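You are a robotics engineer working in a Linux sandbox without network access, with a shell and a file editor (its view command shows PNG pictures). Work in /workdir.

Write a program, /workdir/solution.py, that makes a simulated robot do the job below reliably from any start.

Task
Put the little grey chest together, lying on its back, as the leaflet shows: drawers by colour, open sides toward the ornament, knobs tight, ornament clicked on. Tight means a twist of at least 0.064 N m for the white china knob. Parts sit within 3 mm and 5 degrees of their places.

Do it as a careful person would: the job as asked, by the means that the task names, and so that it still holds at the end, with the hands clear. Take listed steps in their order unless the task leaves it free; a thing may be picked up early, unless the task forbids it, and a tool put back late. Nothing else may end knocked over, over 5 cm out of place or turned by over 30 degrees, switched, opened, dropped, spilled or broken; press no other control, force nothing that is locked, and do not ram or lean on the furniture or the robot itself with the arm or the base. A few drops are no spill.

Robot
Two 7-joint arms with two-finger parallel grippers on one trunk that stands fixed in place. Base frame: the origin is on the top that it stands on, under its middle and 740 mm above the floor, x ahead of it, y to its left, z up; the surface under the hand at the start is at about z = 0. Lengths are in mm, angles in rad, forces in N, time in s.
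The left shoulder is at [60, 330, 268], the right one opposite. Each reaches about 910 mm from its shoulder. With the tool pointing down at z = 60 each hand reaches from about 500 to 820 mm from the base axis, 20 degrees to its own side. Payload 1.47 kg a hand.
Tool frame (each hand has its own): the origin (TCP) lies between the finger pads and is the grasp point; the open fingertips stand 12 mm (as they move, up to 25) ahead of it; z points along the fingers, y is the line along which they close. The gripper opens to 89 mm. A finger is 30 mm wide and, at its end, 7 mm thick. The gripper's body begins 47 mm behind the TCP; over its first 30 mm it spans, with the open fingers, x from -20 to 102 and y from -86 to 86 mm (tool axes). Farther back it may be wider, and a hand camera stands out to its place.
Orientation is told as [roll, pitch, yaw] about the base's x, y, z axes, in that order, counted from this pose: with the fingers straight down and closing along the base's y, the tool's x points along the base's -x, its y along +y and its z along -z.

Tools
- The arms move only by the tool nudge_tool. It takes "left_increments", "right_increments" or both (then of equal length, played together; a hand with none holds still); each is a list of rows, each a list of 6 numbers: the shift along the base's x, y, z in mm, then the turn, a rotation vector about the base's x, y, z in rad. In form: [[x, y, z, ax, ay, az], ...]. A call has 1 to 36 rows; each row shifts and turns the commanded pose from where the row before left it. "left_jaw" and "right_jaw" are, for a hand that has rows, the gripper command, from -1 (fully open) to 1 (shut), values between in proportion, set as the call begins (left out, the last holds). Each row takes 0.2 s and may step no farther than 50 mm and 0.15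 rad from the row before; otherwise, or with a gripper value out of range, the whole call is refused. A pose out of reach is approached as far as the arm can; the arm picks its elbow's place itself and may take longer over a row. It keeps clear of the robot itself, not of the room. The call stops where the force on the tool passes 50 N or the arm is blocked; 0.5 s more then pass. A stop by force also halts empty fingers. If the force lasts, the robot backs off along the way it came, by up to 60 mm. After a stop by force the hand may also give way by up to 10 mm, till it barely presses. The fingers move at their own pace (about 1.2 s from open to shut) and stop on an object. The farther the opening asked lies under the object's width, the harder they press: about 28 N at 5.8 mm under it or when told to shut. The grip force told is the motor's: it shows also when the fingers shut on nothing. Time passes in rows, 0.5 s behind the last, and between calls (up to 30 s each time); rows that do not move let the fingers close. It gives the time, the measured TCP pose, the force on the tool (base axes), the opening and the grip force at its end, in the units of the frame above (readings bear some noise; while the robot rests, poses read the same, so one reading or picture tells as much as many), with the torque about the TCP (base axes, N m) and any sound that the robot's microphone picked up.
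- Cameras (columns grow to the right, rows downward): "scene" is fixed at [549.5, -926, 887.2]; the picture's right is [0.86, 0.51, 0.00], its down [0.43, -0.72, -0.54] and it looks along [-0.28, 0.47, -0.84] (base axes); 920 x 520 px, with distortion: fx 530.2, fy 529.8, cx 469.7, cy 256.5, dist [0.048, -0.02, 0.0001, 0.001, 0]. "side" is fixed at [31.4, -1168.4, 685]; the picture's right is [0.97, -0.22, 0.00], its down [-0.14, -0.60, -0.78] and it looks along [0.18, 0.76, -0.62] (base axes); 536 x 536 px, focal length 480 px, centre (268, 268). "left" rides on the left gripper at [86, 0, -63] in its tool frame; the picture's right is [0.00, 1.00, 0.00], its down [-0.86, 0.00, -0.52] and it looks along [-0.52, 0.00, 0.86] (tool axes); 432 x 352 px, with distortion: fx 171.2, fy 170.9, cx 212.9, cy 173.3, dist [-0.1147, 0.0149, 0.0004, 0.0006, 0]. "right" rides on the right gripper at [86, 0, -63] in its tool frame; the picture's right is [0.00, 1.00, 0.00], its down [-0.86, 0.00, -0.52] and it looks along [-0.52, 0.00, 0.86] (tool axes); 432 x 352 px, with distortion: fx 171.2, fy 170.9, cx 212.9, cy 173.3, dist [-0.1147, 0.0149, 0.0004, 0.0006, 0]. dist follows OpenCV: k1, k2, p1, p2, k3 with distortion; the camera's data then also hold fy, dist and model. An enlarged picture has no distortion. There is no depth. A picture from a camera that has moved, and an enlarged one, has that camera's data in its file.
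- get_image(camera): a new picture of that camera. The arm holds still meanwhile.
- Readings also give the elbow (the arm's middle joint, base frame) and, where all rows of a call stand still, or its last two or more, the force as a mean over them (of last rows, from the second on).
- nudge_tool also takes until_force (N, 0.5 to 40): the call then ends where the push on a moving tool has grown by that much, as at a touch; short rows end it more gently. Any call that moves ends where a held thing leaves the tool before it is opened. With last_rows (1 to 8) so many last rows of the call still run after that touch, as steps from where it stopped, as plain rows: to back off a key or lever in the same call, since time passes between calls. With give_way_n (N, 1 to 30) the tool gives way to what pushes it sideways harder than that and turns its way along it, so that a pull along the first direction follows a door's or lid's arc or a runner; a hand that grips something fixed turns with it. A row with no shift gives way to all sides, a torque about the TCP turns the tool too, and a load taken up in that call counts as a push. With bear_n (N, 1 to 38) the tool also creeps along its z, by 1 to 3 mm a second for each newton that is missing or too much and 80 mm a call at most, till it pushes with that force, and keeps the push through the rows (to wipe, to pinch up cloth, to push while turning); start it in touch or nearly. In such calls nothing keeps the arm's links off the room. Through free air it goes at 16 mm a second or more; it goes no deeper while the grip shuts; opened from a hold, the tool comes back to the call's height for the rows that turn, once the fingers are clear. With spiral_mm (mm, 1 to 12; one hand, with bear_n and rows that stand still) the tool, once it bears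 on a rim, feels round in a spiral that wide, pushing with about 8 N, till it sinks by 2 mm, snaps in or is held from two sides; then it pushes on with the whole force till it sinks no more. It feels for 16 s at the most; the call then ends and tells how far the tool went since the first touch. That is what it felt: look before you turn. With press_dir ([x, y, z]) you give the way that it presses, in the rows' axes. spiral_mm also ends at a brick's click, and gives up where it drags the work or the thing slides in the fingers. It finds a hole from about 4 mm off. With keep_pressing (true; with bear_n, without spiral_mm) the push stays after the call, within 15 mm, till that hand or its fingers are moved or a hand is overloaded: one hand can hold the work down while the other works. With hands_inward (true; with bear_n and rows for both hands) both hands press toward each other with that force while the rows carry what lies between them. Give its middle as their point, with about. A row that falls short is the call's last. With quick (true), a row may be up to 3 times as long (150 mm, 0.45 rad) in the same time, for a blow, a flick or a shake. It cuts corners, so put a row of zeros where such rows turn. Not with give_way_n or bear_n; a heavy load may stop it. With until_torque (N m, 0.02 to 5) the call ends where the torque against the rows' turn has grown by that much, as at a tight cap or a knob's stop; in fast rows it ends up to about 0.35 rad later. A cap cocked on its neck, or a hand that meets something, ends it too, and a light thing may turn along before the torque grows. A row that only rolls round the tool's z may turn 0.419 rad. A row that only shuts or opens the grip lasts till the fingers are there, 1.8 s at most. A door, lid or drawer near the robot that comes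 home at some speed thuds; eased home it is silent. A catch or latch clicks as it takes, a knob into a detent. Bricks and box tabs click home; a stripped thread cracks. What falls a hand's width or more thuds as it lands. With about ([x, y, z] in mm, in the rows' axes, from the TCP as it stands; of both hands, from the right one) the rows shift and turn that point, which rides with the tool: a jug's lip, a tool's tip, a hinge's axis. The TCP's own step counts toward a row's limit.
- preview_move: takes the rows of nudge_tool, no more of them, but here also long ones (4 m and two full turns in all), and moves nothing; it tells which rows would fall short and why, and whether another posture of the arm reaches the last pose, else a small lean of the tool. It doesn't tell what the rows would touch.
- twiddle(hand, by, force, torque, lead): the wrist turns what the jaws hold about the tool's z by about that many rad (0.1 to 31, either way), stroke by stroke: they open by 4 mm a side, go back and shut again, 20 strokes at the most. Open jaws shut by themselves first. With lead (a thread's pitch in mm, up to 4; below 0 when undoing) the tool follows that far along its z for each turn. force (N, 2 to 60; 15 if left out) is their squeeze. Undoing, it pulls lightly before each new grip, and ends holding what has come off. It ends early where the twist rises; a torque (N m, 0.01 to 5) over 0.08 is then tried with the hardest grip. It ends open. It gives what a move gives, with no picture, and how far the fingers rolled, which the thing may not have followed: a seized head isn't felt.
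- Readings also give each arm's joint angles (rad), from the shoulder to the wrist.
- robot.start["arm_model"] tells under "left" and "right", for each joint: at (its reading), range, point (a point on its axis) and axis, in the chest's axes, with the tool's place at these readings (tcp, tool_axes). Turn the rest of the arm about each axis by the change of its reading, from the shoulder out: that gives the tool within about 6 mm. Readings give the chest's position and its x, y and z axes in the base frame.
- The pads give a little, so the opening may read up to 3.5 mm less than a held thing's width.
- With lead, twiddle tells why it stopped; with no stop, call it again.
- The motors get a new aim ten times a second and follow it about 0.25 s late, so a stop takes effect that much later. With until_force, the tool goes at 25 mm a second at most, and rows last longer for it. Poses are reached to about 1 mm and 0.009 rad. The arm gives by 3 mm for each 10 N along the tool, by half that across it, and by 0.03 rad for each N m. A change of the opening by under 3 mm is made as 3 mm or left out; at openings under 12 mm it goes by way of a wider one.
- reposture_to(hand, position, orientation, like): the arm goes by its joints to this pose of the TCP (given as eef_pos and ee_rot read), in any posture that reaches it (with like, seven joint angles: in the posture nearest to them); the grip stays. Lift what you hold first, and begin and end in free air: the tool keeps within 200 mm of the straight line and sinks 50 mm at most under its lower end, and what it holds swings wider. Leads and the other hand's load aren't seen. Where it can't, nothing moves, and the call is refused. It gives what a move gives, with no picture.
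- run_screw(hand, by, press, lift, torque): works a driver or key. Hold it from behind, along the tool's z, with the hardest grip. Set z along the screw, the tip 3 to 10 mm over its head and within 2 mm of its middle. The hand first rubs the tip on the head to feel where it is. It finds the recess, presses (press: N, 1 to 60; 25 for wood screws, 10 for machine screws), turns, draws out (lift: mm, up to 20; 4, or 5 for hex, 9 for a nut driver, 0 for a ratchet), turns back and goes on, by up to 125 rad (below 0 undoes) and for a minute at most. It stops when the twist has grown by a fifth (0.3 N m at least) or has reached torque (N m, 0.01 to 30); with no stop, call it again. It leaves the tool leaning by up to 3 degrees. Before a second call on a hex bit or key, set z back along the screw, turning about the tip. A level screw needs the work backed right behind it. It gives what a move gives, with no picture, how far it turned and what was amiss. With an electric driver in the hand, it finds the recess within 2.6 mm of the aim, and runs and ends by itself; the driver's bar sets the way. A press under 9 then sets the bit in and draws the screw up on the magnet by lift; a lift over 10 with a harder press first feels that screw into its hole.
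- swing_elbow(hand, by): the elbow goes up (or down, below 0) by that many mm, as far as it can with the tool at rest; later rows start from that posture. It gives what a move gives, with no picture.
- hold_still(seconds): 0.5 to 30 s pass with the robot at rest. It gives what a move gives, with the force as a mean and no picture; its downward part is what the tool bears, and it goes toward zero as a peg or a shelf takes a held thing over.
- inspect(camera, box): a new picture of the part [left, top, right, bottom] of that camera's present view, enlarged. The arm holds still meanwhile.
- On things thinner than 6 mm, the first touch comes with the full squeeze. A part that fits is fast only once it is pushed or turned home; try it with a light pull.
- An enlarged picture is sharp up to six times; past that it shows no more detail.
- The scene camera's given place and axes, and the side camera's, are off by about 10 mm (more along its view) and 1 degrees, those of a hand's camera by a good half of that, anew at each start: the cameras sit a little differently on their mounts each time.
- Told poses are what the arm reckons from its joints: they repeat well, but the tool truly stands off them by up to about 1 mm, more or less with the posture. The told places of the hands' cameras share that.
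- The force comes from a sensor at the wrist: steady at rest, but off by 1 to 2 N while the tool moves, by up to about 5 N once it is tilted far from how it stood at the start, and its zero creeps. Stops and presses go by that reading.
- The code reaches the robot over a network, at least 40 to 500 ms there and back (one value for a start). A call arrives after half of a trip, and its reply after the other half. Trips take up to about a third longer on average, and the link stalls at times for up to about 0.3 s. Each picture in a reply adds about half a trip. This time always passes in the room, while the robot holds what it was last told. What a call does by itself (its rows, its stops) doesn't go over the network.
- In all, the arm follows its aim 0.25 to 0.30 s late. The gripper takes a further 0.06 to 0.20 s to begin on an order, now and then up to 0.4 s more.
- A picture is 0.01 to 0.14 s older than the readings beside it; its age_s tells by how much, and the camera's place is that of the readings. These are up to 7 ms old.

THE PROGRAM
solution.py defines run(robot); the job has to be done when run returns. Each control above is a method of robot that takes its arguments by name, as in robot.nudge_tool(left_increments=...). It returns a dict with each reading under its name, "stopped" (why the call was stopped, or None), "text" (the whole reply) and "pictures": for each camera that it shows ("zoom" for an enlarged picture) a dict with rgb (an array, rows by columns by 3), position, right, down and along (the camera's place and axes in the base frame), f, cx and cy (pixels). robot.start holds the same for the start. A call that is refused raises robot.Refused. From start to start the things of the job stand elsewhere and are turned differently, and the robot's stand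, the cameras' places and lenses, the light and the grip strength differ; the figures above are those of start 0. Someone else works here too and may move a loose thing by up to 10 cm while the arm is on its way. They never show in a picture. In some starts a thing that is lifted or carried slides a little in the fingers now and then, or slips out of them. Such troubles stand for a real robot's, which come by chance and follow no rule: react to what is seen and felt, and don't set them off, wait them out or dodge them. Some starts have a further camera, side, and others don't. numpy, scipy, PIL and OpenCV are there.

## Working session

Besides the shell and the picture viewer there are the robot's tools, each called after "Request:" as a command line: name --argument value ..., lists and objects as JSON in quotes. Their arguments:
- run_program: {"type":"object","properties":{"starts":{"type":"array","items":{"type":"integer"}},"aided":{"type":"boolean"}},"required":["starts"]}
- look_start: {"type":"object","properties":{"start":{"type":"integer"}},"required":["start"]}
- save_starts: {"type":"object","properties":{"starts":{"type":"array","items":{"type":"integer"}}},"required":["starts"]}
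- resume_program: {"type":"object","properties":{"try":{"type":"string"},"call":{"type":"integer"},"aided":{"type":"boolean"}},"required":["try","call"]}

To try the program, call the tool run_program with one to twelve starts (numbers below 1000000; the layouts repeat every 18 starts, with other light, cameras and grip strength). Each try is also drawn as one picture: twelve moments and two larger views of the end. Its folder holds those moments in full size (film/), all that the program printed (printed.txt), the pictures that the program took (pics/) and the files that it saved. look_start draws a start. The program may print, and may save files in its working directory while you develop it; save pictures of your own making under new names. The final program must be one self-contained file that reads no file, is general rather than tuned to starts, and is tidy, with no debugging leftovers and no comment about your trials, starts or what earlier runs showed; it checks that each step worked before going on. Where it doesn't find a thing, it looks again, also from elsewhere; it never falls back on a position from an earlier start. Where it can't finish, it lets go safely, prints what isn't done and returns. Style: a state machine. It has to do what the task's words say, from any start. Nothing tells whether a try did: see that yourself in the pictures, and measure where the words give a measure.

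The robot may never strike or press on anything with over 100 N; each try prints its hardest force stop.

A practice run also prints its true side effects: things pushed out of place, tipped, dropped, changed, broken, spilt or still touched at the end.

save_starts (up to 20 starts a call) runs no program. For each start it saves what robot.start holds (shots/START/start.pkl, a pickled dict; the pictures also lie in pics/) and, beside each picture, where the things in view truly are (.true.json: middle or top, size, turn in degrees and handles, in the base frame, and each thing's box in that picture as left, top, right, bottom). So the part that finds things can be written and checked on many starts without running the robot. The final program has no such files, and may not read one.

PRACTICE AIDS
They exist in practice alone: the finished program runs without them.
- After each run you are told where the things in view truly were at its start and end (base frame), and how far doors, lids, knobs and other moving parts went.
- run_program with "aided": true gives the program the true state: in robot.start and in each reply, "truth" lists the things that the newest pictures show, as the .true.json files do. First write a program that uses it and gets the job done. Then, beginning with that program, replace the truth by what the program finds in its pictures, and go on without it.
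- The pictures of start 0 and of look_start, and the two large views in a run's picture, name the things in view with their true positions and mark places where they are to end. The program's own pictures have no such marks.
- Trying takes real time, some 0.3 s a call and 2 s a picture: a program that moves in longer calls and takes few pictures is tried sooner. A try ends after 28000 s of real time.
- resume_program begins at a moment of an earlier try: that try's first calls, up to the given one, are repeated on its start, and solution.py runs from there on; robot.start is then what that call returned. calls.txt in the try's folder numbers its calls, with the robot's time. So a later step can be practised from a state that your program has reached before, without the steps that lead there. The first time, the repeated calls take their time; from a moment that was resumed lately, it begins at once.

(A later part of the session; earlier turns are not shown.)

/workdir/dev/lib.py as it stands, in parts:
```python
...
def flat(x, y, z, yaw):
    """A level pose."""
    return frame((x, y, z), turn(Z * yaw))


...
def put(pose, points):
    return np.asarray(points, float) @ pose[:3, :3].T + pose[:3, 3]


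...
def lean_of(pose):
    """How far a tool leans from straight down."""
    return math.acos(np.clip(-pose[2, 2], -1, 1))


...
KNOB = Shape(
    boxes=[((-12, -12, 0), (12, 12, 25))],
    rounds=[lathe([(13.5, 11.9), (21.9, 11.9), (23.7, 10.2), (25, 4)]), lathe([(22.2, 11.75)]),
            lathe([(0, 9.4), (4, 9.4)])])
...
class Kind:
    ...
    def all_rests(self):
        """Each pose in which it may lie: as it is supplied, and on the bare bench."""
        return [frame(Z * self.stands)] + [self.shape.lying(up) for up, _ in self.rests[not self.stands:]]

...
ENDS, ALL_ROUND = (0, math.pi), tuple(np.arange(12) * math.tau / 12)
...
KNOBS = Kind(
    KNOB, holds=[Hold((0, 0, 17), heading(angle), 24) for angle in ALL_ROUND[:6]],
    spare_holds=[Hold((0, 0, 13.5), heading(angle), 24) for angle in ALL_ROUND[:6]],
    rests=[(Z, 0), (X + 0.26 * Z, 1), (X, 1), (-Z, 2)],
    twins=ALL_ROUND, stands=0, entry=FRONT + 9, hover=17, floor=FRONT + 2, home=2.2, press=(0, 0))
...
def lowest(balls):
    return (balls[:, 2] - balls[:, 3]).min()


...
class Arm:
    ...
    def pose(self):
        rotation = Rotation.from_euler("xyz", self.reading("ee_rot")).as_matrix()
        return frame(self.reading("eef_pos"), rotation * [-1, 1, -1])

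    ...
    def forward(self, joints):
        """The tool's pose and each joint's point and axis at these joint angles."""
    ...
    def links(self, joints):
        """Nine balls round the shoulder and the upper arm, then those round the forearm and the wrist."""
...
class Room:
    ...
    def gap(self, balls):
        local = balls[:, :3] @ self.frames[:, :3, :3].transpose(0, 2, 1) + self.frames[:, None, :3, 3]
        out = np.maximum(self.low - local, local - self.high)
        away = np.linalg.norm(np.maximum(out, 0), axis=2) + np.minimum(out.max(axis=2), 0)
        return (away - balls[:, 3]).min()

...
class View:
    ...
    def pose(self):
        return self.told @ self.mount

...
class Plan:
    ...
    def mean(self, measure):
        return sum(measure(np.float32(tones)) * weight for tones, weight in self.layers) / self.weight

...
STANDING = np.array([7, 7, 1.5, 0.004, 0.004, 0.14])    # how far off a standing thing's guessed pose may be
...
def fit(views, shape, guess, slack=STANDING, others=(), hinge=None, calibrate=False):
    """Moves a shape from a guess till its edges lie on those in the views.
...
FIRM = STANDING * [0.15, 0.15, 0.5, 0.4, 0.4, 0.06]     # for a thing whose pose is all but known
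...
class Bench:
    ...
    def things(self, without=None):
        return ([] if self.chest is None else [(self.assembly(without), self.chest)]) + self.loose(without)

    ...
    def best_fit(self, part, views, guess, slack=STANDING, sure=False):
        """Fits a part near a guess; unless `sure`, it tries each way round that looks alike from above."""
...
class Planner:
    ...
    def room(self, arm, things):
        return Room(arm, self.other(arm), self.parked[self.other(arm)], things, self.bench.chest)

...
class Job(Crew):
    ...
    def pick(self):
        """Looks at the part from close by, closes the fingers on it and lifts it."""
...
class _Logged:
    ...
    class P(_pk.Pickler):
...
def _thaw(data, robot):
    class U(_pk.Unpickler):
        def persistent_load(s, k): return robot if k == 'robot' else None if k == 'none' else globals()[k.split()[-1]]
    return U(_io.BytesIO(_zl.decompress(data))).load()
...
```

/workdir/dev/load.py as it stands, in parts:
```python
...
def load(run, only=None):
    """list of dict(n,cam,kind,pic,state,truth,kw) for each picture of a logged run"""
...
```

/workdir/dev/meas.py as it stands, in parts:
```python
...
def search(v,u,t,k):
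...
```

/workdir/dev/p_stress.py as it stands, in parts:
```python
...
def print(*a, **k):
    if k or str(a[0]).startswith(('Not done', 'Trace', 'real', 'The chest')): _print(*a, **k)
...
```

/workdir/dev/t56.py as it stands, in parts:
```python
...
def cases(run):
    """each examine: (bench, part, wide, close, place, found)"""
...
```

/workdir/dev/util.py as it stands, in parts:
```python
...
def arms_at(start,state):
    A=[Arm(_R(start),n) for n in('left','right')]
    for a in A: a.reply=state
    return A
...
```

View /workdir/v/b.png

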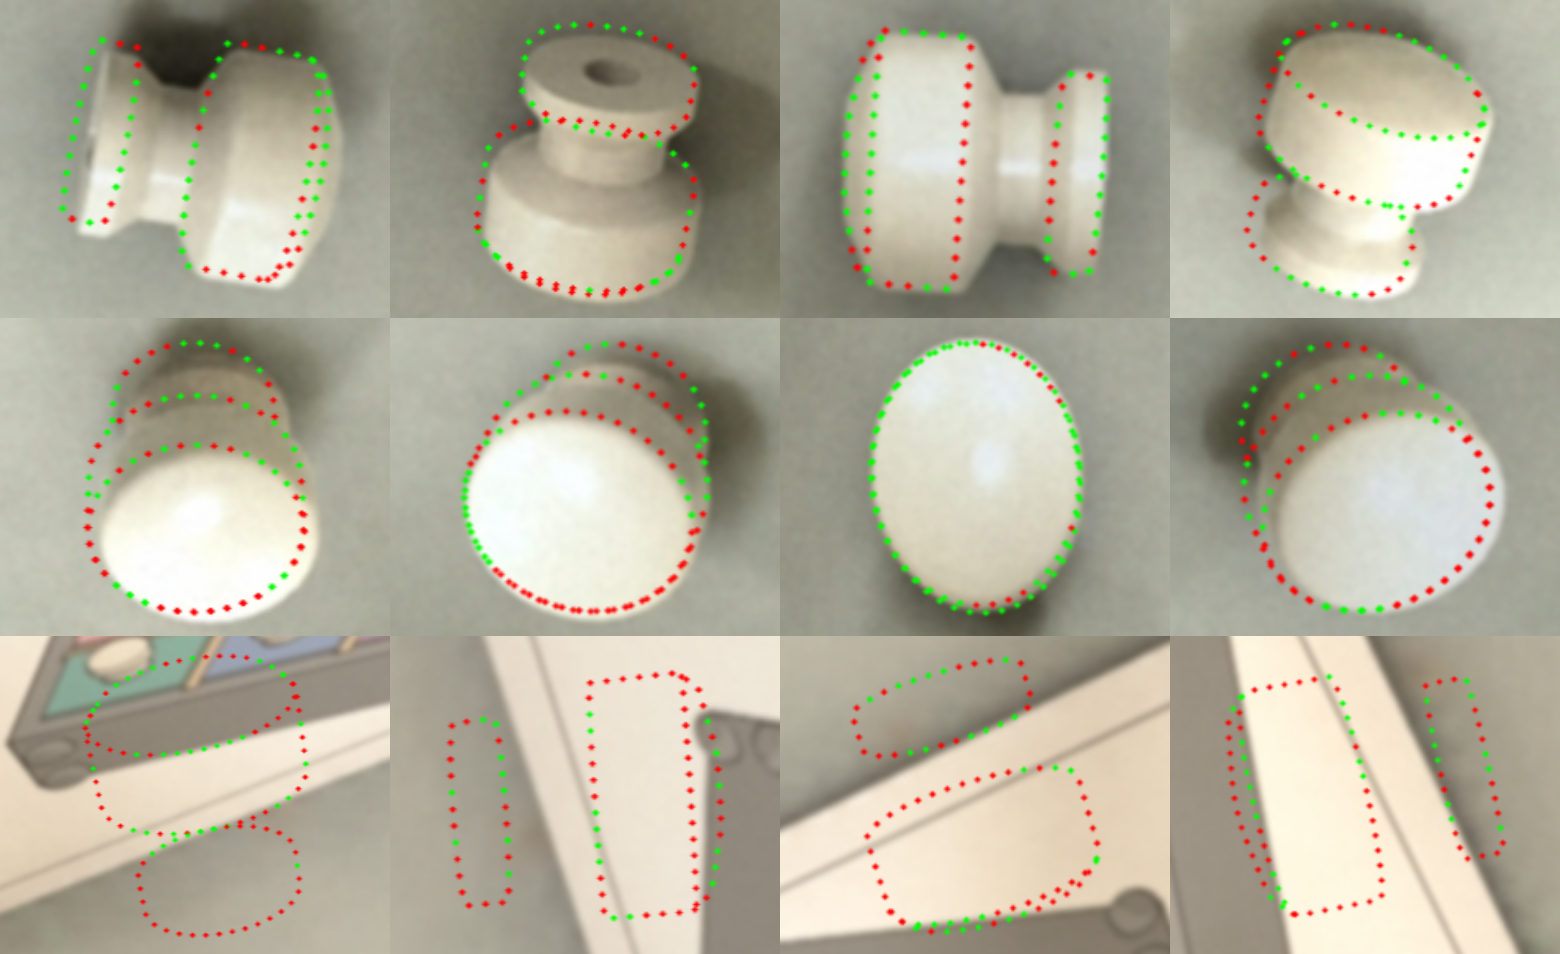

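View /workdir/v/a.png

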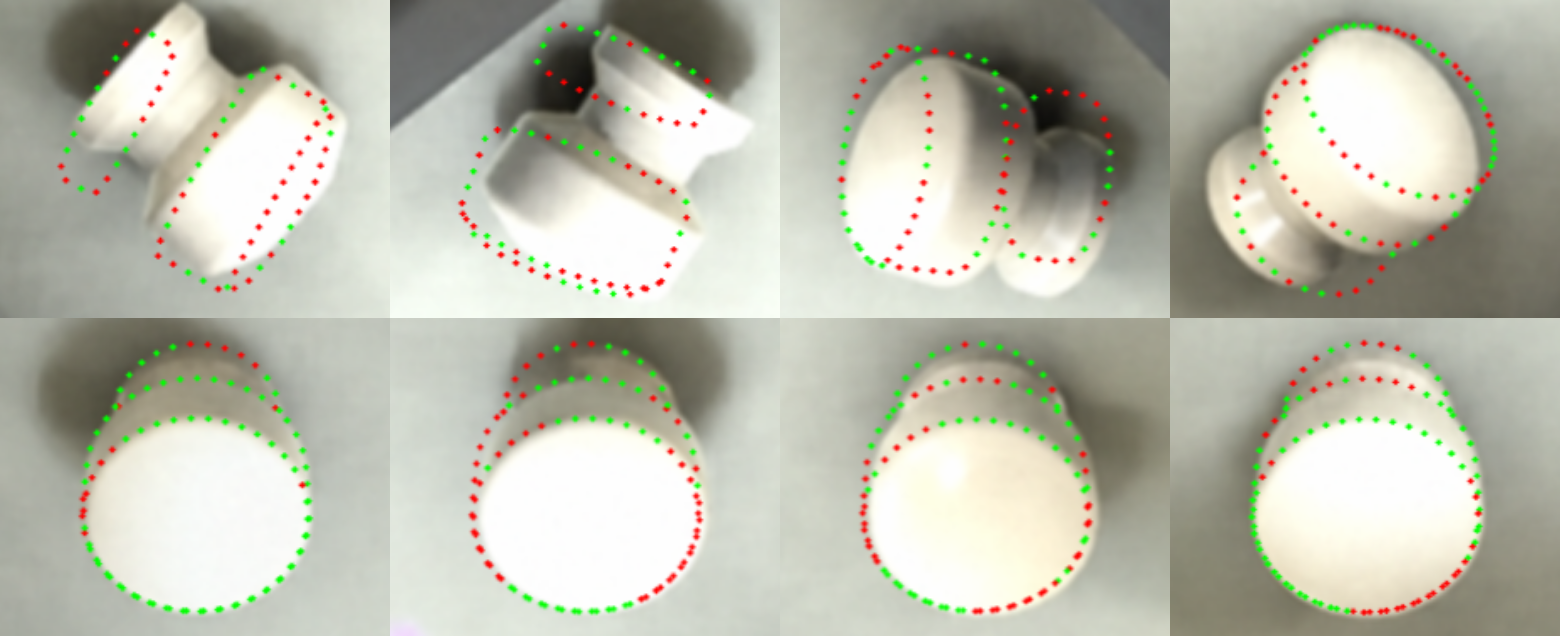

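```bash
cd /workdir/dev && cat > t57.py <<'EOF'
from t56 import *
import time
for run in sys.argv[1:]:
    for i,(b,part,wide,close,place,f) in enumerate(cases(run)):
        if i>13: break
        part.pose=None; kind=KNOBS; t=time.time(); out=[]; others=b.things(part)
        p=place
        for r in range(2):
            guesses=[flat(*p[:2],0,yaw)@rest for rest in kind.all_rests() for yaw in ALL_ROUND[:1 if abs(rest[2,2])>0.99 else 6]]
            fits=[b.best_fit(part,wide+close,pose,STANDING*[0.6,0.6,1,1,1,1.5]) for pose in guesses]; fits.sort(key=lambda o:-o.evidence)
            own=[np.mean([fit([v],KNOB,one.pose,FIRM,others).support for v in close]) for one in fits[:4]]
            best=fits[0]; p=put(best.pose,KNOB.middle); out.append((round(best.support,2),p[:2].round(),[(round(o,2),round(one.pose[2,2],2)) for o,one in zip(own,fits)]))
        print(run[-2:],i,place[:2],f,out[0][:2],out[0][2][0],out[1],round(time.time()-t),flush=True)
EOF
(timeout 560 python t57.py 028_start5 028_start0 028_start3 028_start7 > /tmp/o1.txt 2>&1 &) ; timeout 560 python t57.py 028_start6 028_start12 028_start13 028_start9 > /tmp/o2.txt 2>&1; sleep 5; cat /tmp/o1.txt /tmp/o2.txt | sed 's/array//g;s/np.float64//g' | cut -c1-200
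```

```text
t5 0 [ 193. -143.] True (0.65, ([ 193., -142.])) (0.74, 0.0) (0.66, ([ 194., -142.]), [(0.71, 0.0), (0.73, 0.0), (0.55, -1.0), (0.54, 0.25)]) 12
t5 1 [ 189. -226.] True (0.65, ([ 190., -225.])) (0.93, 1.0) (0.64, ([ 190., -225.]), [(0.94, 1.0), (0.49, -1.0), (0.44, 0.25), (0.5, 0.0)]) 11
t5 2 [112. -24.] False (0.38, ([106., -20.])) (0.33, 0.0) (0.49, ([102., -23.]), [(0.69, -1.0), (0.43, 1.0), (0.39, 0.25), (0.4, 0.0)]) 12
t5 3 [ -41. -334.] False (0.33, ([ -37., -333.])) (0.31, 0.0) (0.32, ([ -36., -332.]), [(0.3, 0.0), (0.36, 1.0), (0.34, 0.0), (0.33, 0.25)]) 11
t5 4 [-22. 329.] False (0.46, ([-22., 330.])) (0.43, 0.25) (0.46, ([-20., 330.]), [(0.43, 0.0), (0.47, -1.0), (0.48, 0.0), (0.47, 0.0)]) 10
t5 5 [521.  35.] False (0.36, ([522.,  30.])) (0.27, 0.25) (0.36, ([521.,  27.]), [(0.3, 0.25), (0.26, 0.0), (0.27, 0.0), (0.3, 0.25)]) 16
t5 6 [516. 172.] False (0.39, ([520., 174.])) (0.31, 0.25) (0.39, ([520., 177.]), [(0.31, 0.25), (0.27, 0.0), (0.29, 0.25), (0.3, 0.0)]) 17
t5 7 [105. -22.] False (0.5, ([102., -23.])) (0.7, -1.0) (0.5, ([102., -23.]), [(0.69, -1.0), (0.44, 1.0), (0.4, 0.0), (0.35, 0.0)]) 13
t5 8 [ -52. -326.] False (0.23, ([ -46., -325.])) (0.26, 0.0) (0.27, ([ -44., -321.]), [(0.27, 0.25), (0.28, 0.25), (0.29, 0.0), (0.24, 0.0)]) 12
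t5 9 [-48.  70.] False (0.26, ([-52.,  66.])) (0.26, 0.25) (0.27, ([-52.,  67.]), [(0.26, 0.25), (0.25, 0.25), (0.27, 0.0), (0.31, 0.25)]) 10
t5 10 [-31. 330.] False (0.41, ([-26., 324.])) (0.42, 0.0) (0.46, ([-22., 326.]), [(0.53, -1.0), (0.45, 0.0), (0.46, 0.25), (0.42, 0.25)]) 10
t5 11 [518.  21.] False (0.37, ([518.,  23.])) (0.28, 0.0) (0.39, ([520.,  24.]), [(0.31, 0.0), (0.31, 0.25), (0.31, 0.0), (0.29, 0.25)]) 16
t5 12 [515. 174.] False (0.42, ([521., 174.])) (0.35, 0.25) (0.42, ([520., 178.]), [(0.36, 0.25), (0.33, 0.25), (0.35, 0.0), (0.31, 0.0)]) 16
t5 13 [107. -19.] False (0.48, ([102., -22.])) (0.7, -1.0) (0.48, ([102., -22.]), [(0.7, -1.0), (0.37, 0.0), (0.41, 0.0), (0.35, 0.0)]) 13
t0 0 [ 248. -738.] True (0.63, ([ 247., -738.])) (0.86, -1.0) (0.62, ([ 247., -738.]), [(0.86, -1.0), (0.63, 1.0), (0.54, 0.0), (0.51, 0.0)]) 13
t0 1 [280. -78.] True (0.7, ([283., -74.])) (0.82, 0.25) (0.7, ([283., -74.]), [(0.82, 0.25), (0.53, 0.25), (0.56, 0.25), (0.58, 0.0)]) 13
t0 2 [ 142. -429.] True (0.71, ([ 143., -428.])) (0.91, 1.0) (0.73, ([ 143., -428.]), [(0.92, 1.0), (0.49, 0.25), (0.53, 0.0), (0.49, -1.0)]) 13
t0 3 [  90. -696.] True (0.72, ([  90., -697.])) (0.92, 1.0) (0.72, ([  90., -697.]), [(0.92, 1.0), (0.52, 0.0), (0.52, -1.0), (0.49, 0.25)]) 13
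t3 0 [402. 193.] True (0.66, ([402., 194.])) (0.85, -1.0) (0.67, ([402., 194.]), [(0.86, -1.0), (0.63, 1.0), (0.51, 0.0), (0.51, 0.25)]) 13
t3 1 [255. -78.] True (0.63, ([253., -75.])) (0.83, 0.25) (0.62, ([253., -75.]), [(0.8, 0.25), (0.82, 0.25), (0.52, 0.0), (0.46, 0.25)]) 15
t3 2 [193.  36.] True (0.66, ([193.,  37.])) (0.88, -1.0) (0.65, ([193.,  37.]), [(0.87, -1.0), (0.61, 1.0), (0.55, 0.0), (0.45, 0.25)]) 13
t3 3 [224. -66.] True (0.65, ([223., -67.])) (0.8, 0.25) (0.67, ([223., -67.]), [(0.8, 0.25), (0.8, 0.25), (0.55, 0.0), (0.52, 0.0)]) 14
t3 4 [237. -81.] True (0.67, ([237., -82.])) (0.86, 0.25) (0.67, ([237., -82.]), [(0.86, 0.25), (0.86, 0.25), (0.58, 0.0), (0.59, 0.0)]) 13
t7 0 [181. -37.] False (0.68, ([182., -38.])) (0.93, 1.0) (0.69, ([182., -38.]), [(0.93, 1.0), (0.58, -1.0), (0.59, 0.0), (0.53, 0.0)]) 12
t7 1 [ 118. -142.] False (0.75, ([ 117., -143.])) (0.96, 1.0) (0.75, ([ 117., -143.]), [(0.97, 1.0), (0.64, -1.0), (0.58, 0.0), (0.53, 0.0)]) 12
t7 2 [366. -39.] False (0.57, ([367., -39.])) (0.66, 1.0) (0.62, ([367., -39.]), [(0.71, 1.0), (0.54, 0.0), (0.58, 0.0), (0.58, -1.0)]) 12
t7 3 [ 72. -89.] False (0.61, ([ 71., -90.])) (0.72, 1.0) (0.61, ([ 71., -90.]), [(0.74, 1.0), (0.48, -1.0), (0.45, 0.0), (0.47, 0.0)]) 14
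t7 4 [181. -38.] False (0.73, ([182., -38.])) (0.95, 1.0) (0.72, ([182., -38.]), [(0.93, 1.0), (0.6, -1.0), (0.6, 0.0), (0.63, 0.0)]) 11
t7 5 [ 72. -89.] False (0.63, ([ 72., -90.])) (0.76, 1.0) (0.65, ([ 72., -90.]), [(0.75, 1.0), (0.54, 0.0), (0.52, 0.0), (0.49, 0.0)]) 9
t7 6 [ 118. -142.] False (0.68, ([ 117., -143.])) (0.97, 1.0) (0.67, ([ 118., -143.]), [(0.97, 1.0), (0.55, 0.0), (0.58, 0.0), (0.54, -1.0)]) 12
t7 7 [365. -64.] True (0.68, ([371., -62.])) (0.8, 0.0) (0.67, ([371., -62.]), [(0.8, 0.0), (0.82, 0.0), (0.52, 1.0), (0.52, 0.25)]) 11
t7 8 [340. -23.] True (0.67, ([338., -23.])) (0.83, -1.0) (0.68, ([338., -23.]), [(0.82, -1.0), (0.61, 1.0), (0.44, 0.0), (0.53, 0.0)]) 12
t7 9 [275. -94.] True (0.67, ([276., -97.])) (0.79, 0.25) (0.67, ([276., -97.]), [(0.79, 0.25), (0.59, 0.0), (0.6, 0.25), (0.55, 0.25)]) 12
t6 0 [ 301. -535.] False (0.51, ([ 308., -530.])) (0.51, 0.25) (0.65, ([ 309., -531.]), [(0.77, 0.25), (0.78, 0.25), (0.56, 0.0), (0.6, 0.0)]) 12
t6 1 [ 396. -566.] False (0.71, ([ 396., -566.])) (0.93, 1.0) (0.71, ([ 396., -566.]), [(0.94, 1.0), (0.6, 0.0), (0.55, 0.0), (0.57, 0.0)]) 11
t6 2 [ 121. -463.] False (0.63, ([ 121., -464.])) (0.9, 1.0) (0.63, ([ 121., -464.]), [(0.89, 1.0), (0.66, 0.0), (0.6, -1.0), (0.63, 0.0)]) 11
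t6 3 [ 209. -568.] False (0.68, ([ 209., -568.])) (0.92, 1.0) (0.67, ([ 209., -568.]), [(0.92, 1.0), (0.52, 0.0), (0.54, 0.0), (0.55, -1.0)]) 11
t6 4 [ 167. -641.] False (0.69, ([ 168., -642.])) (0.94, 1.0) (0.63, ([ 168., -641.]), [(0.94, 1.0), (0.54, -1.0), (0.57, 0.0), (0.57, 0.0)]) 13
t6 5 [ 294. -534.] False (0.46, ([ 298., -535.])) (0.49, 0.0) (0.49, ([ 305., -531.]), [(0.46, 0.25), (0.5, 0.25), (0.51, 0.0), (0.51, 0.0)]) 12
t6 6 [ 396. -566.] False (0.68, ([ 397., -566.])) (0.92, 1.0) (0.64, ([ 396., -566.]), [(0.92, 1.0), (0.54, 0.0), (0.58, 0.0), (0.53, 0.0)]) 11
t6 7 [ 209. -568.] False (0.7, ([ 209., -568.])) (0.93, 1.0) (0.69, ([ 209., -568.]), [(0.93, 1.0), (0.58, -1.0), (0.53, 0.0), (0.55, 0.0)]) 11
t6 8 [ 120. -464.] False (0.63, ([ 120., -463.])) (0.89, 1.0) (0.64, ([ 120., -463.]), [(0.89, 1.0), (0.56, 0.0), (0.58, 0.0), (0.63, -1.0)]) 11
t6 9 [ 167. -642.] False (0.7, ([ 167., -641.])) (0.93, 1.0) (0.69, ([ 167., -641.]), [(0.93, 1.0), (0.54, 0.0), (0.61, 0.0), (0.62, -1.0)]) 12
t6 10 [ 300. -534.] False (0.49, ([ 300., -534.])) (0.45, 0.0) (0.49, ([ 303., -535.]), [(0.5, 1.0), (0.48, 0.0), (0.42, 0.25), (0.47, 0.0)]) 12
t6 11 [ 396. -566.] False (0.67, ([ 396., -566.])) (0.91, 1.0) (0.67, ([ 396., -566.]), [(0.91, 1.0), (0.58, 0.0), (0.57, -1.0), (0.55, 0.0)]) 11
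t6 12 [ 208. -568.] False (0.66, ([ 209., -568.])) (0.94, 1.0) (0.66, ([ 209., -568.]), [(0.95, 1.0), (0.49, 0.0), (0.52, -1.0), (0.51, 0.0)]) 11
t6 13 [ 120. -464.] False (0.63, ([ 121., -463.])) (0.9, 1.0) (0.66, ([ 121., -463.]), [(0.9, 1.0), (0.62, -1.0), (0.53, 0.25), (0.6, 0.0)]) 11
12 0 [106.  69.] True (0.62, ([106.,  65.])) (0.84, 0.25) (0.63, ([106.,  65.]), [(0.83, 0.25), (0.84, 0.25), (0.61, 0.0), (0.62, 0.0)]) 13
12 1 [248. -41.] True (0.68, ([247., -41.])) (0.84, -1.0) (0.69, ([247., -41.]), [(0.85, -1.0), (0.68, 1.0), (0.54, 0.0), (0.54, 0.0)]) 12
12 2 [318. -74.] False (0.48, ([313., -71.])) (0.49, 0.0) (0.65, ([309., -73.]), [(0.81, 0.25), (0.76, 0.25), (0.61, 0.0), (0.56, 0.0)]) 12
12 3 [498. -39.] False (0.4, ([497., -39.])) (0.38, 0.25) (0.39, ([496., -38.]), [(0.38, 0.25), (0.39, 0.0), (0.38, 0.0), (0.39, 0.0)]) 12
12 4 [352.  70.] False (0.0, ([352.,  70.])) (0.0, 1.0) (0.0, ([352.,  70.]), [(0.0, 1.0), (0.0, 0.25), (0.0, 0.25), (0.0, 0.25)]) 3
12 5 [544.  10.] False (0.4, ([538.,  10.])) (0.4, 0.0) (0.43, ([538.,  11.]), [(0.4, 0.0), (0.37, 0.25), (0.35, 0.0), (0.4, 0.25)]) 12
12 6 [510. 172.] False (0.36, ([509., 173.])) (0.3, 0.25) (0.38, ([509., 173.]), [(0.3, 0.25), (0.32, 0.25), (0.3, 0.25), (0.3, 0.0)]) 14
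12 7 [521. 302.] False (0.4, ([522., 298.])) (0.36, 0.0) (0.42, ([521., 291.]), [(0.42, 0.25), (0.39, 0.0), (0.38, 0.25), (0.39, 0.0)]) 14
12 8 [ -43. -168.] False (0.08, ([ -50., -170.])) (0.05, 0.0) (0.12, ([ -57., -173.]), [(0.09, 0.25), (0.08, 0.0), (0.08, 0.0), (0.07, 0.25)]) 9
12 9 [-28. 334.] False (0.46, ([-22., 334.])) (0.48, 0.0) (0.48, ([-16., 328.]), [(0.48, 0.0), (0.46, -1.0), (0.5, 0.0), (0.48, 0.25)]) 10
12 10 [310. -72.] True (0.67, ([309., -73.])) (0.77, 0.25) (0.69, ([309., -73.]), [(0.77, 0.25), (0.75, 0.25), (0.51, -1.0), (0.57, 0.0)]) 13
13 0 [ 316. -545.] True (0.65, ([ 316., -545.])) (0.92, 1.0) (0.66, ([ 316., -545.]), [(0.92, 1.0), (0.46, 0.0), (0.51, 0.0), (0.44, 0.0)]) 12
13 1 [ 184. -202.] False (0.33, ([ 191., -196.])) (0.17, 0.25) (0.42, ([ 194., -193.]), [(0.2, 0.25), (0.16, 0.0), (0.17, 0.25), (0.15, 0.0)]) 9
13 2 [ 183. -286.] False (0.22, ([ 188., -290.])) (0.12, 0.0) (0.28, ([ 193., -295.]), [(0.13, 0.0), (0.1, 0.0), (0.15, 0.0), (0.13, 0.25)]) 9
13 3 [ -47. -502.] False (0.2, ([ -50., -499.])) (0.19, 0.0) (0.21, ([ -45., -497.]), [(0.24, 0.25), (0.19, 0.0), (0.2, 0.0), (0.2, 0.25)]) 12
13 4 [ 471. -341.] False (0.38, ([ 477., -340.])) (0.32, 0.25) (0.39, ([ 483., -345.]), [(0.32, 0.0), (0.36, 0.25), (0.37, 0.0), (0.35, 0.0)]) 16
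13 5 [ 477. -212.] False (0.47, ([ 478., -213.])) (0.46, 0.0) (0.48, ([ 478., -213.]), [(0.46, 0.0), (0.45, 0.25), (0.45, 0.0), (0.44, 0.25)]) 15
13 6 [ 167. -210.] False (0.23, ([ 171., -209.])) (0.34, 0.25) (0.26, ([ 176., -208.]), [(0.38, 0.25), (0.15, 0.0), (0.19, 0.0), (0.13, 0.0)]) 10
13 7 [ -30. -386.] True (0.63, ([ -30., -383.])) (0.82, 0.0) (0.65, ([ -30., -383.]), [(0.81, 0.0), (0.65, 0.25), (0.6, 0.25), (0.55, -1.0)]) 10
t9 0 [ 181. -112.] True (0.64, ([ 181., -113.])) (0.86, -1.0) (0.62, ([ 181., -113.]), [(0.86, -1.0), (0.62, 1.0), (0.54, 0.0), (0.49, 0.0)]) 11
t9 1 [ 255. -518.] True (0.67, ([ 252., -518.])) (0.79, 0.25) (0.67, ([ 252., -518.]), [(0.79, 0.25), (0.64, 0.25), (0.6, 0.0), (0.49, 0.0)]) 12
t9 2 [310. -73.] False (0.0, ([310., -73.])) (0.0, 1.0) (0.0, ([310., -73.]), [(0.0, 1.0), (0.0, 0.25), (0.0, 0.25), (0.0, 0.25)]) 2
t9 3 [ -7. -86.] False (0.38, ([-13., -82.])) (0.38, 0.25) (0.4, ([-18., -81.]), [(0.49, 0.25), (0.43, 0.0), (0.47, 0.0), (0.45, -1.0)]) 9
t9 4 [-47. -56.] False (0.28, ([-53., -53.])) (0.25, 0.0) (0.32, ([-47., -46.]), [(0.3, 0.0), (0.3, 0.0), (0.28, 0.25), (0.27, 0.25)]) 5
```

```bash
cd /workdir/dev && cat > t58.py <<'EOF'
from t23 import *
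import json
run='028_start3'
snaps=pickle.load(open(f'/workdir/runs/{run}/snaps.pkl','rb'))
J=lib._thaw(snaps[790,'RECOVER'],None); b=J['bench']; P=J['planner']; arm=J['arm']; room=P.room(arm,b.things(J['part']))
print(J['errand'].pick.joints, lean_of(J['errand'].pick.goal), b.chest[:3,3])
for l in open(f'/workdir/runs/{run}/log.jsonl'):
    d=json.loads(l); r=d['reply']
    if 783<=d['n']<=797 and 'left_eef_pos' in r:
        q=np.array(r['left_joint angles']); L=arm.links(q)
        g=[round(room.gap(x[None])) for x in L[9:]]
        print(d['n'],d['name'],r['left_eef_pos'],q,g,round(lowest(L)),r['left_force'],r['stopped'])
        if r['stopped']: print(L[9:].round(), r['left_elbow'])
EOF
python t58.py; grep -l "forearm on\|upper arm on\|was blocked" ../runs/0[12]*/notes.txt; ls ../runs/028_start3/film
```

```text
[-2.48 -1.57 -0.98  1.65 -1.6   2.71 -0.13] 0.5500000000000004 [271.34 200.38   0.  ]
783 nudge_tool [-273.2, 702.1, 330.0] [-2.14  0.07 -0.17  1.66  0.01  1.41 -0.01] [290, 331, 344, 292, 240, 188, 180, 227, 201, 145] 198 [0.7, 0.0, 0.9] None
784 reposture_to [-273.1, 702.1, 330.0] [-2.14  0.07 -0.17  1.66  0.01  1.41 -0.01] [290, 331, 344, 292, 240, 188, 180, 227, 201, 145] 198 [0.6, 0.0, 0.9] None
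785 reposture_to [-273.0, 702.1, 330.0] [-2.14  0.07 -0.17  1.66  0.01  1.41 -0.01] [290, 331, 344, 292, 240, 188, 180, 227, 201, 145] 198 [0.8, 0.0, 0.9] None
786 reposture_to [-273.1, 702.2, 330.0] [-2.14  0.07 -0.17  1.66  0.01  1.41 -0.01] [290, 331, 344, 292, 240, 188, 180, 227, 201, 145] 198 [0.7, -0.1, 0.9] None
787 reposture_to [-79.4, 325.2, 716.0] [-2.31 -0.83 -0.16  1.22 -0.16  2.   -0.15] [226, 211, 175, 157, 156, 156, 204, 139, 169, 158] 198 [0.4, -0.7, 1.0] None
788 reposture_to [179.5, -106.1, 240.6] [-2.5  -1.53 -1.02  1.65 -1.56  2.67 -0.13] [142, 185, 179, 159, 150, 156, 136, 205, 169, 167] 198 [0.5, -0.1, 0.9] None
790 nudge_tool [178.8, -106.5, 142.9] [-2.59 -1.7  -1.16  1.82 -1.67  2.55 -0.11] [87, 121, 166, 150, 136, 140, 121, 190, 153, 155] 161 [0.4, 0.0, 0.7] None
791 nudge_tool [180.3, -106.4, 102.5] [-2.62 -1.76 -1.22  1.86 -1.73  2.5  -0.12] [65, 94, 138, 145, 130, 135, 115, 184, 148, 151] 143 [0.8, -0.2, 1.1] None
794 nudge_tool [199.4, -84.7, 58.4] [-2.78 -1.72 -1.38  1.99 -1.72  2.35 -0.14] [70, 84, 110, 152, 132, 125, 106, 174, 138, 134] 155 [0.8, -0.1, 0.8] None
795 nudge_tool [210.6, -79.3, 40.9] [-2.84 -1.67 -1.46  2.02 -1.71  2.26 -0.15] [81, 89, 106, 141, 137, 126, 107, 175, 139, 133] 169 [0.6, -0.3, 0.8] stopped in row 9 (left hand): the arm was blocked (forearm on something outside); the commanded pose is now the measured one
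[[ 323.  193.  245.   65.]
 [ 289.  133.  254.   65.]
 [ 254.   72.  263.   65.]
 [ 220.   12.  272.   65.]
 [ 185.  -49.  281.   65.]
 [ 151. -110.  290.   65.]
 [ 125.  -86.  287.   50.]
 [ 177. -133.  294.   50.]
 [ 151. -110.  290.   52.]
 [ 115. -157.  241.   52.]] [322.9, 193.1, 245.1]
796 nudge_tool [181.8, -105.6, 104.0] [-2.69 -1.58 -1.35  1.89 -1.6   2.33 -0.12] [111, 128, 159, 152, 130, 129, 110, 179, 142, 145] 194 [0.7, -0.1, 0.7] None
797 nudge_tool [179.8, -106.6, 240.7] [-2.59 -1.39 -1.15  1.69 -1.44  2.5  -0.17] [178, 210, 187, 162, 146, 147, 127, 197, 160, 160] 198 [0.7, -0.2, 0.6] None
../runs/024_start1/notes.txt
../runs/024_start2/notes.txt
../runs/024_start4/notes.txt
../runs/028_start3/notes.txt
00_0s.png
01_51s.png
02_130s.png
03_207s.png
04_330s.png
05_513s.png
06_815s.png
07_1016s.png
08_1251s.png
09_1556s.png
10_2022s.png
11_2396s.png
```

```bash
cd /workdir/dev && cat > t59.py <<'EOF'
from t23 import *
import json,glob
for f in sorted(glob.glob('/workdir/runs/02*/log.jsonl')):
    start=None
    for l in open(f):
        if start is None: start=json.loads(l)['reply']; continue
        if 'was blocked' in l:
            d=json.loads(l); r=d['reply']; h='left' if 'left hand' in r['stopped'] else 'right'
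            arm=arms_at(start,r)[h=='right']; pose,pts,ax=arm.forward(arm.joints)
            print(f.split('/')[3],d['n'],r['stopped'][:90],arm.joints,'tcp',pose[:3,3].round(),'elbow',pts[3].round(),'axis',ax[3],'wrist',pts[5].round())
print(arm.points,arm.axes)
EOF
python t59.py; grep -h "   errand" ../runs/02[4-8]*/notes.txt | python -c "
import sys,re,numpy as np
J=np.array([[float(x) for x in re.search(r'\[(.*?)\]',l)[1].split()] for l in sys.stdin]); print(len(J)); print(np.histogram(J[:,1],np.arange(-1.8,1.5,.2))[0]); print(np.histogram(abs(J[:,2]),np.arange(0,2.1,.2))[0]); print(J[J[:,1]<-1.25])"
```

```text
024_start1 560 stopped in row 6 (left hand): the arm was blocked (hand on something outside); the command [ 0.69  0.99 -0.22  1.36  1.54  1.86 -2.37] tcp [ 412. -178.  151.] elbow [279. 166. 385.] axis [0.53 0.83 0.18] wrist [550.  34. 205.]
024_start1 565 stopped in row 5 (left hand): the arm was blocked (hand on something outside); the command [ 0.75  1.14 -0.1   1.24  1.57  1.7  -2.42] tcp [ 369. -248.   95.] elbow [275. 138. 342.] axis [0.65 0.76 0.09] wrist [509. -38. 149.]
024_start1 571 stopped in row 5 (left hand): the arm was blocked (hand on something outside); the command [ 0.73  1.18 -0.11  1.19  1.57  1.72 -2.4 ] tcp [ 379. -245.   90.] elbow [279. 140. 333.] axis [0.64 0.77 0.1 ] wrist [519. -35. 144.]
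024_start1 577 stopped in row 5 (left hand): the arm was blocked (hand on something outside); the command [ 0.72  1.18 -0.08  1.18  1.55  1.71 -2.4 ] tcp [ 381. -246.   92.] elbow [282. 142. 332.] axis [0.63 0.77 0.08] wrist [520. -35. 145.]
024_start1 583 stopped in row 5 (left hand): the arm was blocked (hand on something outside); the command [ 0.73  1.18 -0.1   1.18  1.56  1.72 -2.4 ] tcp [ 379. -246.   92.] elbow [280. 140. 332.] axis [0.64 0.77 0.09] wrist [519. -36. 145.]
024_start1 589 stopped in row 5 (left hand): the arm was blocked (hand on something outside); the command [ 0.73  1.17 -0.1   1.19  1.56  1.71 -2.4 ] tcp [ 379. -245.   91.] elbow [280. 140. 333.] axis [0.63 0.77 0.09] wrist [519. -35. 145.]
024_start1 595 stopped in row 5 (left hand): the arm was blocked (hand on something outside); the command [ 0.75  1.14 -0.1   1.24  1.57  1.7  -2.41] tcp [ 369. -250.   96.] elbow [275. 138. 343.] axis [0.65 0.76 0.09] wrist [509. -40. 150.]
024_start1 601 stopped in row 5 (left hand): the arm was blocked (hand on something outside); the command [ 0.72  1.17 -0.08  1.19  1.54  1.7  -2.4 ] tcp [ 380. -245.   93.] elbow [281. 143. 334.] axis [0.63 0.77 0.07] wrist [519. -35. 146.]
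024_start1 607 stopped in row 5 (left hand): the arm was blocked (hand on something outside); the command [ 0.74  1.15 -0.08  1.23  1.56  1.7  -2.41] tcp [ 368. -251.   96.] elbow [276. 139. 341.] axis [0.65 0.76 0.08] wrist [508. -41. 149.]
024_start1 613 stopped in row 5 (left hand): the arm was blocked (hand on something outside); the command [ 0.73  1.18 -0.1   1.19  1.56  1.71 -2.4 ] tcp [ 378. -246.   91.] elbow [280. 140. 332.] axis [0.64 0.77 0.09] wrist [518. -36. 144.]
024_start1 619 stopped in row 5 (left hand): the arm was blocked (hand on something outside); the command [ 0.73  1.18 -0.1   1.18  1.57  1.71 -2.4 ] tcp [ 379. -247.   90.] elbow [280. 140. 331.] axis [0.64 0.77 0.09] wrist [519. -36. 143.]
024_start1 625 stopped in row 5 (left hand): the arm was blocked (hand on something outside); the command [ 0.74  1.18 -0.11  1.19  1.57  1.72 -2.4 ] tcp [ 378. -246.   89.] elbow [279. 139. 332.] axis [0.64 0.76 0.1 ] wrist [518. -35. 142.]
024_start1 626 stopped in row 10 (left hand): the arm was blocked (hand on something outside); the comman [ 0.74  1.23 -0.08  1.11  1.56  1.71 -2.42] tcp [ 374. -256.   81.] elbow [281. 136. 315.] axis [0.65 0.76 0.08] wrist [517. -47. 131.]
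024_start2 118 stopped in row 3 (right hand): the arm was blocked (hand on something outside); the comman [ 1.9  -1.74 -1.32  1.8   2.64 -1.15  1.95] tcp [ 460. -257.  236.] elbow [ 202. -589.  232.] axis [-0.19 -0.23  0.95] wrist [ 528. -491.  320.]
024_start2 121 stopped in row 4 (right hand): the arm was blocked (hand on something outside); the comman [ 1.75 -1.77 -1.33  1.82  2.66 -1.27  1.9 ] tcp [ 429. -317.  221.] elbow [ 161. -606.  221.] axis [-0.2  -0.24  0.95] wrist [ 498. -552.  304.]
024_start2 124 stopped in row 4 (right hand): the arm was blocked (hand on something outside); the comman [ 1.74 -1.77 -1.32  1.75  2.67 -1.35  1.87] tcp [ 429. -347.  223.] elbow [ 159. -607.  222.] axis [-0.21 -0.23  0.95] wrist [ 500. -582.  303.]
024_start2 127 stopped in row 3 (right hand): the arm was blocked (hand on something outside); the comman [ 1.86 -1.73 -1.27  1.42  2.69 -1.55  1.8 ] tcp [ 459. -406.  235.] elbow [ 191. -595.  236.] axis [-0.24 -0.23  0.94] wrist [ 531. -642.  310.]
024_start2 130 stopped in row 3 (right hand): the arm was blocked (hand on something outside); the comman [ 1.86 -1.73 -1.28  1.42  2.69 -1.55  1.8 ] tcp [ 459. -407.  233.] elbow [ 191. -595.  236.] axis [-0.24 -0.23  0.94] wrist [ 531. -643.  310.]
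024_start2 133 stopped in row 3 (right hand): the arm was blocked (hand on something outside); the comman [ 1.86 -1.73 -1.28  1.42  2.69 -1.54  1.8 ] tcp [ 459. -407.  232.] elbow [ 190. -596.  236.] axis [-0.23 -0.23  0.95] wrist [ 531. -643.  309.]
024_start2 136 stopped in row 3 (right hand): the arm was blocked (hand on something outside); the comman [ 1.86 -1.73 -1.28  1.42  2.68 -1.55  1.79] tcp [ 459. -407.  232.] elbow [ 191. -595.  236.] axis [-0.23 -0.23  0.94] wrist [ 531. -643.  309.]
024_start2 139 stopped in row 3 (right hand): the arm was blocked (hand on something outside); the comman [ 1.86 -1.74 -1.28  1.42  2.69 -1.54  1.79] tcp [ 459. -407.  232.] elbow [ 190. -595.  235.] axis [-0.23 -0.23  0.94] wrist [ 531. -643.  307.]
024_start2 142 stopped in row 3 (right hand): the arm was blocked (hand on something outside); the comman [ 1.86 -1.73 -1.28  1.41  2.69 -1.55  1.8 ] tcp [ 459. -407.  233.] elbow [ 192. -595.  236.] axis [-0.23 -0.23  0.95] wrist [ 533. -642.  308.]
024_start2 145 stopped in row 3 (right hand): the arm was blocked (hand on something outside); the comman [ 1.86 -1.74 -1.28  1.42  2.68 -1.54  1.79] tcp [ 459. -407.  231.] elbow [ 190. -595.  234.] axis [-0.23 -0.23  0.94] wrist [ 531. -643.  307.]
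024_start2 148 stopped in row 3 (right hand): the arm was blocked (hand on something outside); the comman [ 1.86 -1.73 -1.28  1.42  2.68 -1.55  1.8 ] tcp [ 459. -407.  230.] elbow [ 192. -595.  235.] axis [-0.23 -0.23  0.95] wrist [ 532. -642.  307.]
024_start2 151 stopped in row 3 (right hand): the arm was blocked (hand on something outside); the comman [ 1.86 -1.74 -1.28  1.42  2.68 -1.55  1.79] tcp [ 459. -407.  231.] elbow [ 191. -595.  235.] axis [-0.23 -0.23  0.94] wrist [ 532. -643.  307.]
024_start2 154 stopped in row 3 (right hand): the arm was blocked (hand on something outside); the comman [ 1.85 -1.74 -1.28  1.42  2.68 -1.54  1.79] tcp [ 459. -407.  229.] elbow [ 190. -596.  234.] axis [-0.23 -0.24  0.94] wrist [ 530. -643.  305.]
024_start2 156 stopped in row 11 (right hand): the arm was blocked; the commanded pose is now the measure [ 1.9  -1.87 -1.66  1.21  2.66 -1.52  1.34] tcp [ 460. -407.   51.] elbow [ 199. -577.  176.] axis [ 0.18 -0.25  0.95] wrist [ 532. -651.   95.]
024_start4 895 stopped in row 5 (left hand): the arm was blocked (hand on something outside); the command [ 0.67  0.9  -0.78  2.3   1.79  2.14 -2.94] tcp [433. 122.  71.] elbow [281. 202. 420.] axis [0.1  0.83 0.55] wrist [417. 369. 143.]
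024_start4 900 stopped in row 5 (left hand): the arm was blocked (hand on something outside); the command [ 0.67  0.9  -0.78  2.3   1.78  2.14 -2.94] tcp [432. 121.  71.] elbow [281. 201. 421.] axis [0.1  0.83 0.55] wrist [417. 369. 144.]
024_start4 905 stopped in row 5 (left hand): the arm was blocked (hand on something outside); the command [ 0.68  0.9  -0.78  2.31  1.79  2.13 -2.93] tcp [432. 122.  71.] elbow [280. 200. 421.] axis [0.1  0.83 0.55] wrist [415. 369. 145.]
024_start4 910 stopped in row 4 (left hand): the arm was blocked (hand on something outside); the command [ 0.68  0.9  -0.78  2.31  1.78  2.13 -2.94] tcp [431. 123.  70.] elbow [280. 201. 422.] axis [0.1  0.83 0.55] wrist [414. 370. 145.]
024_start4 915 stopped in row 5 (left hand): the arm was blocked; the commanded pose is now the measured  [ 0.68  0.9  -0.78  2.3   1.79  2.14 -2.94] tcp [432. 122.  71.] elbow [280. 200. 420.] axis [0.1  0.83 0.55] wrist [415. 369. 144.]
024_start4 920 stopped in row 4 (left hand): the arm was blocked (hand on something outside); the command [ 0.68  0.9  -0.78  2.3   1.79  2.13 -2.93] tcp [432. 122.  70.] elbow [280. 201. 421.] axis [0.1  0.83 0.55] wrist [416. 369. 144.]
024_start4 925 stopped in row 4 (left hand): the arm was blocked (hand on something outside); the command [ 0.67  0.9  -0.78  2.3   1.79  2.13 -2.94] tcp [432. 123.  70.] elbow [281. 201. 421.] axis [0.1  0.83 0.55] wrist [416. 370. 143.]
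024_start4 930 stopped in row 5 (left hand): the arm was blocked (hand on something outside); the command [ 0.68  0.9  -0.78  2.3   1.79  2.14 -2.94] tcp [432. 123.  70.] elbow [281. 201. 420.] axis [0.1  0.83 0.55] wrist [415. 370. 144.]
024_start4 935 stopped in row 4 (left hand): the arm was blocked (hand on something outside); the command [ 0.67  0.91 -0.78  2.3   1.79  2.14 -2.94] tcp [431. 123.  70.] elbow [281. 201. 420.] axis [0.1  0.83 0.56] wrist [416. 370. 143.]
024_start4 940 stopped in row 4 (left hand): the arm was blocked (hand on something outside); the command [ 0.68  0.9  -0.78  2.3   1.79  2.13 -2.94] tcp [432. 122.  70.] elbow [280. 201. 421.] axis [0.1  0.83 0.55] wrist [416. 369. 144.]
024_start4 945 stopped in row 5 (left hand): the arm was blocked; the commanded pose is now the measured  [ 0.67  0.9  -0.78  2.3   1.79  2.14 -2.94] tcp [433. 123.  71.] elbow [281. 201. 421.] axis [0.1  0.83 0.55] wrist [416. 370. 144.]
024_start4 950 stopped in row 5 (left hand): the arm was blocked; the commanded pose is now the measured  [ 0.68  0.9  -0.78  2.31  1.78  2.13 -2.94] tcp [431. 123.  69.] elbow [280. 201. 421.] axis [0.1  0.83 0.55] wrist [415. 369. 144.]
024_start4 951 stopped in row 3 (left hand): the arm was blocked; the commanded pose is now the measured  [ 0.67  0.9  -0.78  2.3   1.79  2.14 -2.94] tcp [433. 123.  71.] elbow [281. 202. 421.] axis [0.1  0.83 0.55] wrist [417. 370. 143.]
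028_start3 795 stopped in row 9 (left hand): the arm was blocked (forearm on something outside); the comm [-2.84 -1.67 -1.46  2.02 -1.71  2.26 -0.15] tcp [211. -79.  41.] elbow [323. 193. 245.] axis [-0.13 -0.08 -0.99] wrist [ 151. -110.  290.]
[[ 59.77 330.12 268.  ]
 [ 59.77 330.12 268.  ]
 [  6.39 277.7  551.3 ]
 [ 54.18 295.62 563.6 ]
 [374.93 430.25 515.8 ]
 [374.93 430.25 515.8 ]
 [444.32 461.48 418.8 ]] [[ 0.    0.   -1.  ]
 [-0.7   0.71  0.  ]
 [ 0.18  0.18 -0.97]
 [-0.37  0.92  0.1 ]
 [-0.85 -0.38  0.35]
 [-0.41  0.91  0.  ]
 [-0.   -0.    1.  ]]
901
[  0  11   5  15  50 107 164 170 133 117  72  35  20   2   0   0]
[695  37  52  36  32  27  17   4   1   0]
[[ 2.46 -1.51 -1.28  1.72 -0.9   1.45  2.91]
 [ 2.46 -1.51 -1.28  1.72 -0.9   1.45 -0.23]
 [ 2.47 -1.51 -1.28  1.71 -0.9   1.46  2.91]
 [ 2.47 -1.51 -1.28  1.71 -0.9   1.46 -0.23]
 [ 0.73 -1.26 -0.77  2.72  2.65 -0.71 -1.35]
 [ 2.76 -1.35 -1.64  1.65 -0.3   0.74 -0.51]
 [-0.21 -1.35  1.52  1.63  0.3   1.67  1.58]
 [-2.73 -1.41 -1.1   2.05 -1.6   2.33 -0.8 ]
 [-2.07 -1.59  1.07  1.77  0.9   2.17  0.05]
 [ 2.4  -1.48 -1.22  1.77 -0.9   1.66 -1.09]
 [-1.73 -1.6   1.13  2.11  0.9   1.64  0.91]
 [-2.95 -1.33 -1.2   1.9  -0.9   1.79 -1.4 ]
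 [-2.91 -1.31 -1.21  1.89 -0.9   1.77 -1.38]
 [-0.31 -1.49  1.17  1.53  0.9   2.03 -1.59]
 [-2.48 -1.57 -0.98  1.65 -1.6   2.71 -0.13]
 [-2.63 -1.49 -1.04  2.07 -1.6   2.46 -0.7 ]]
```

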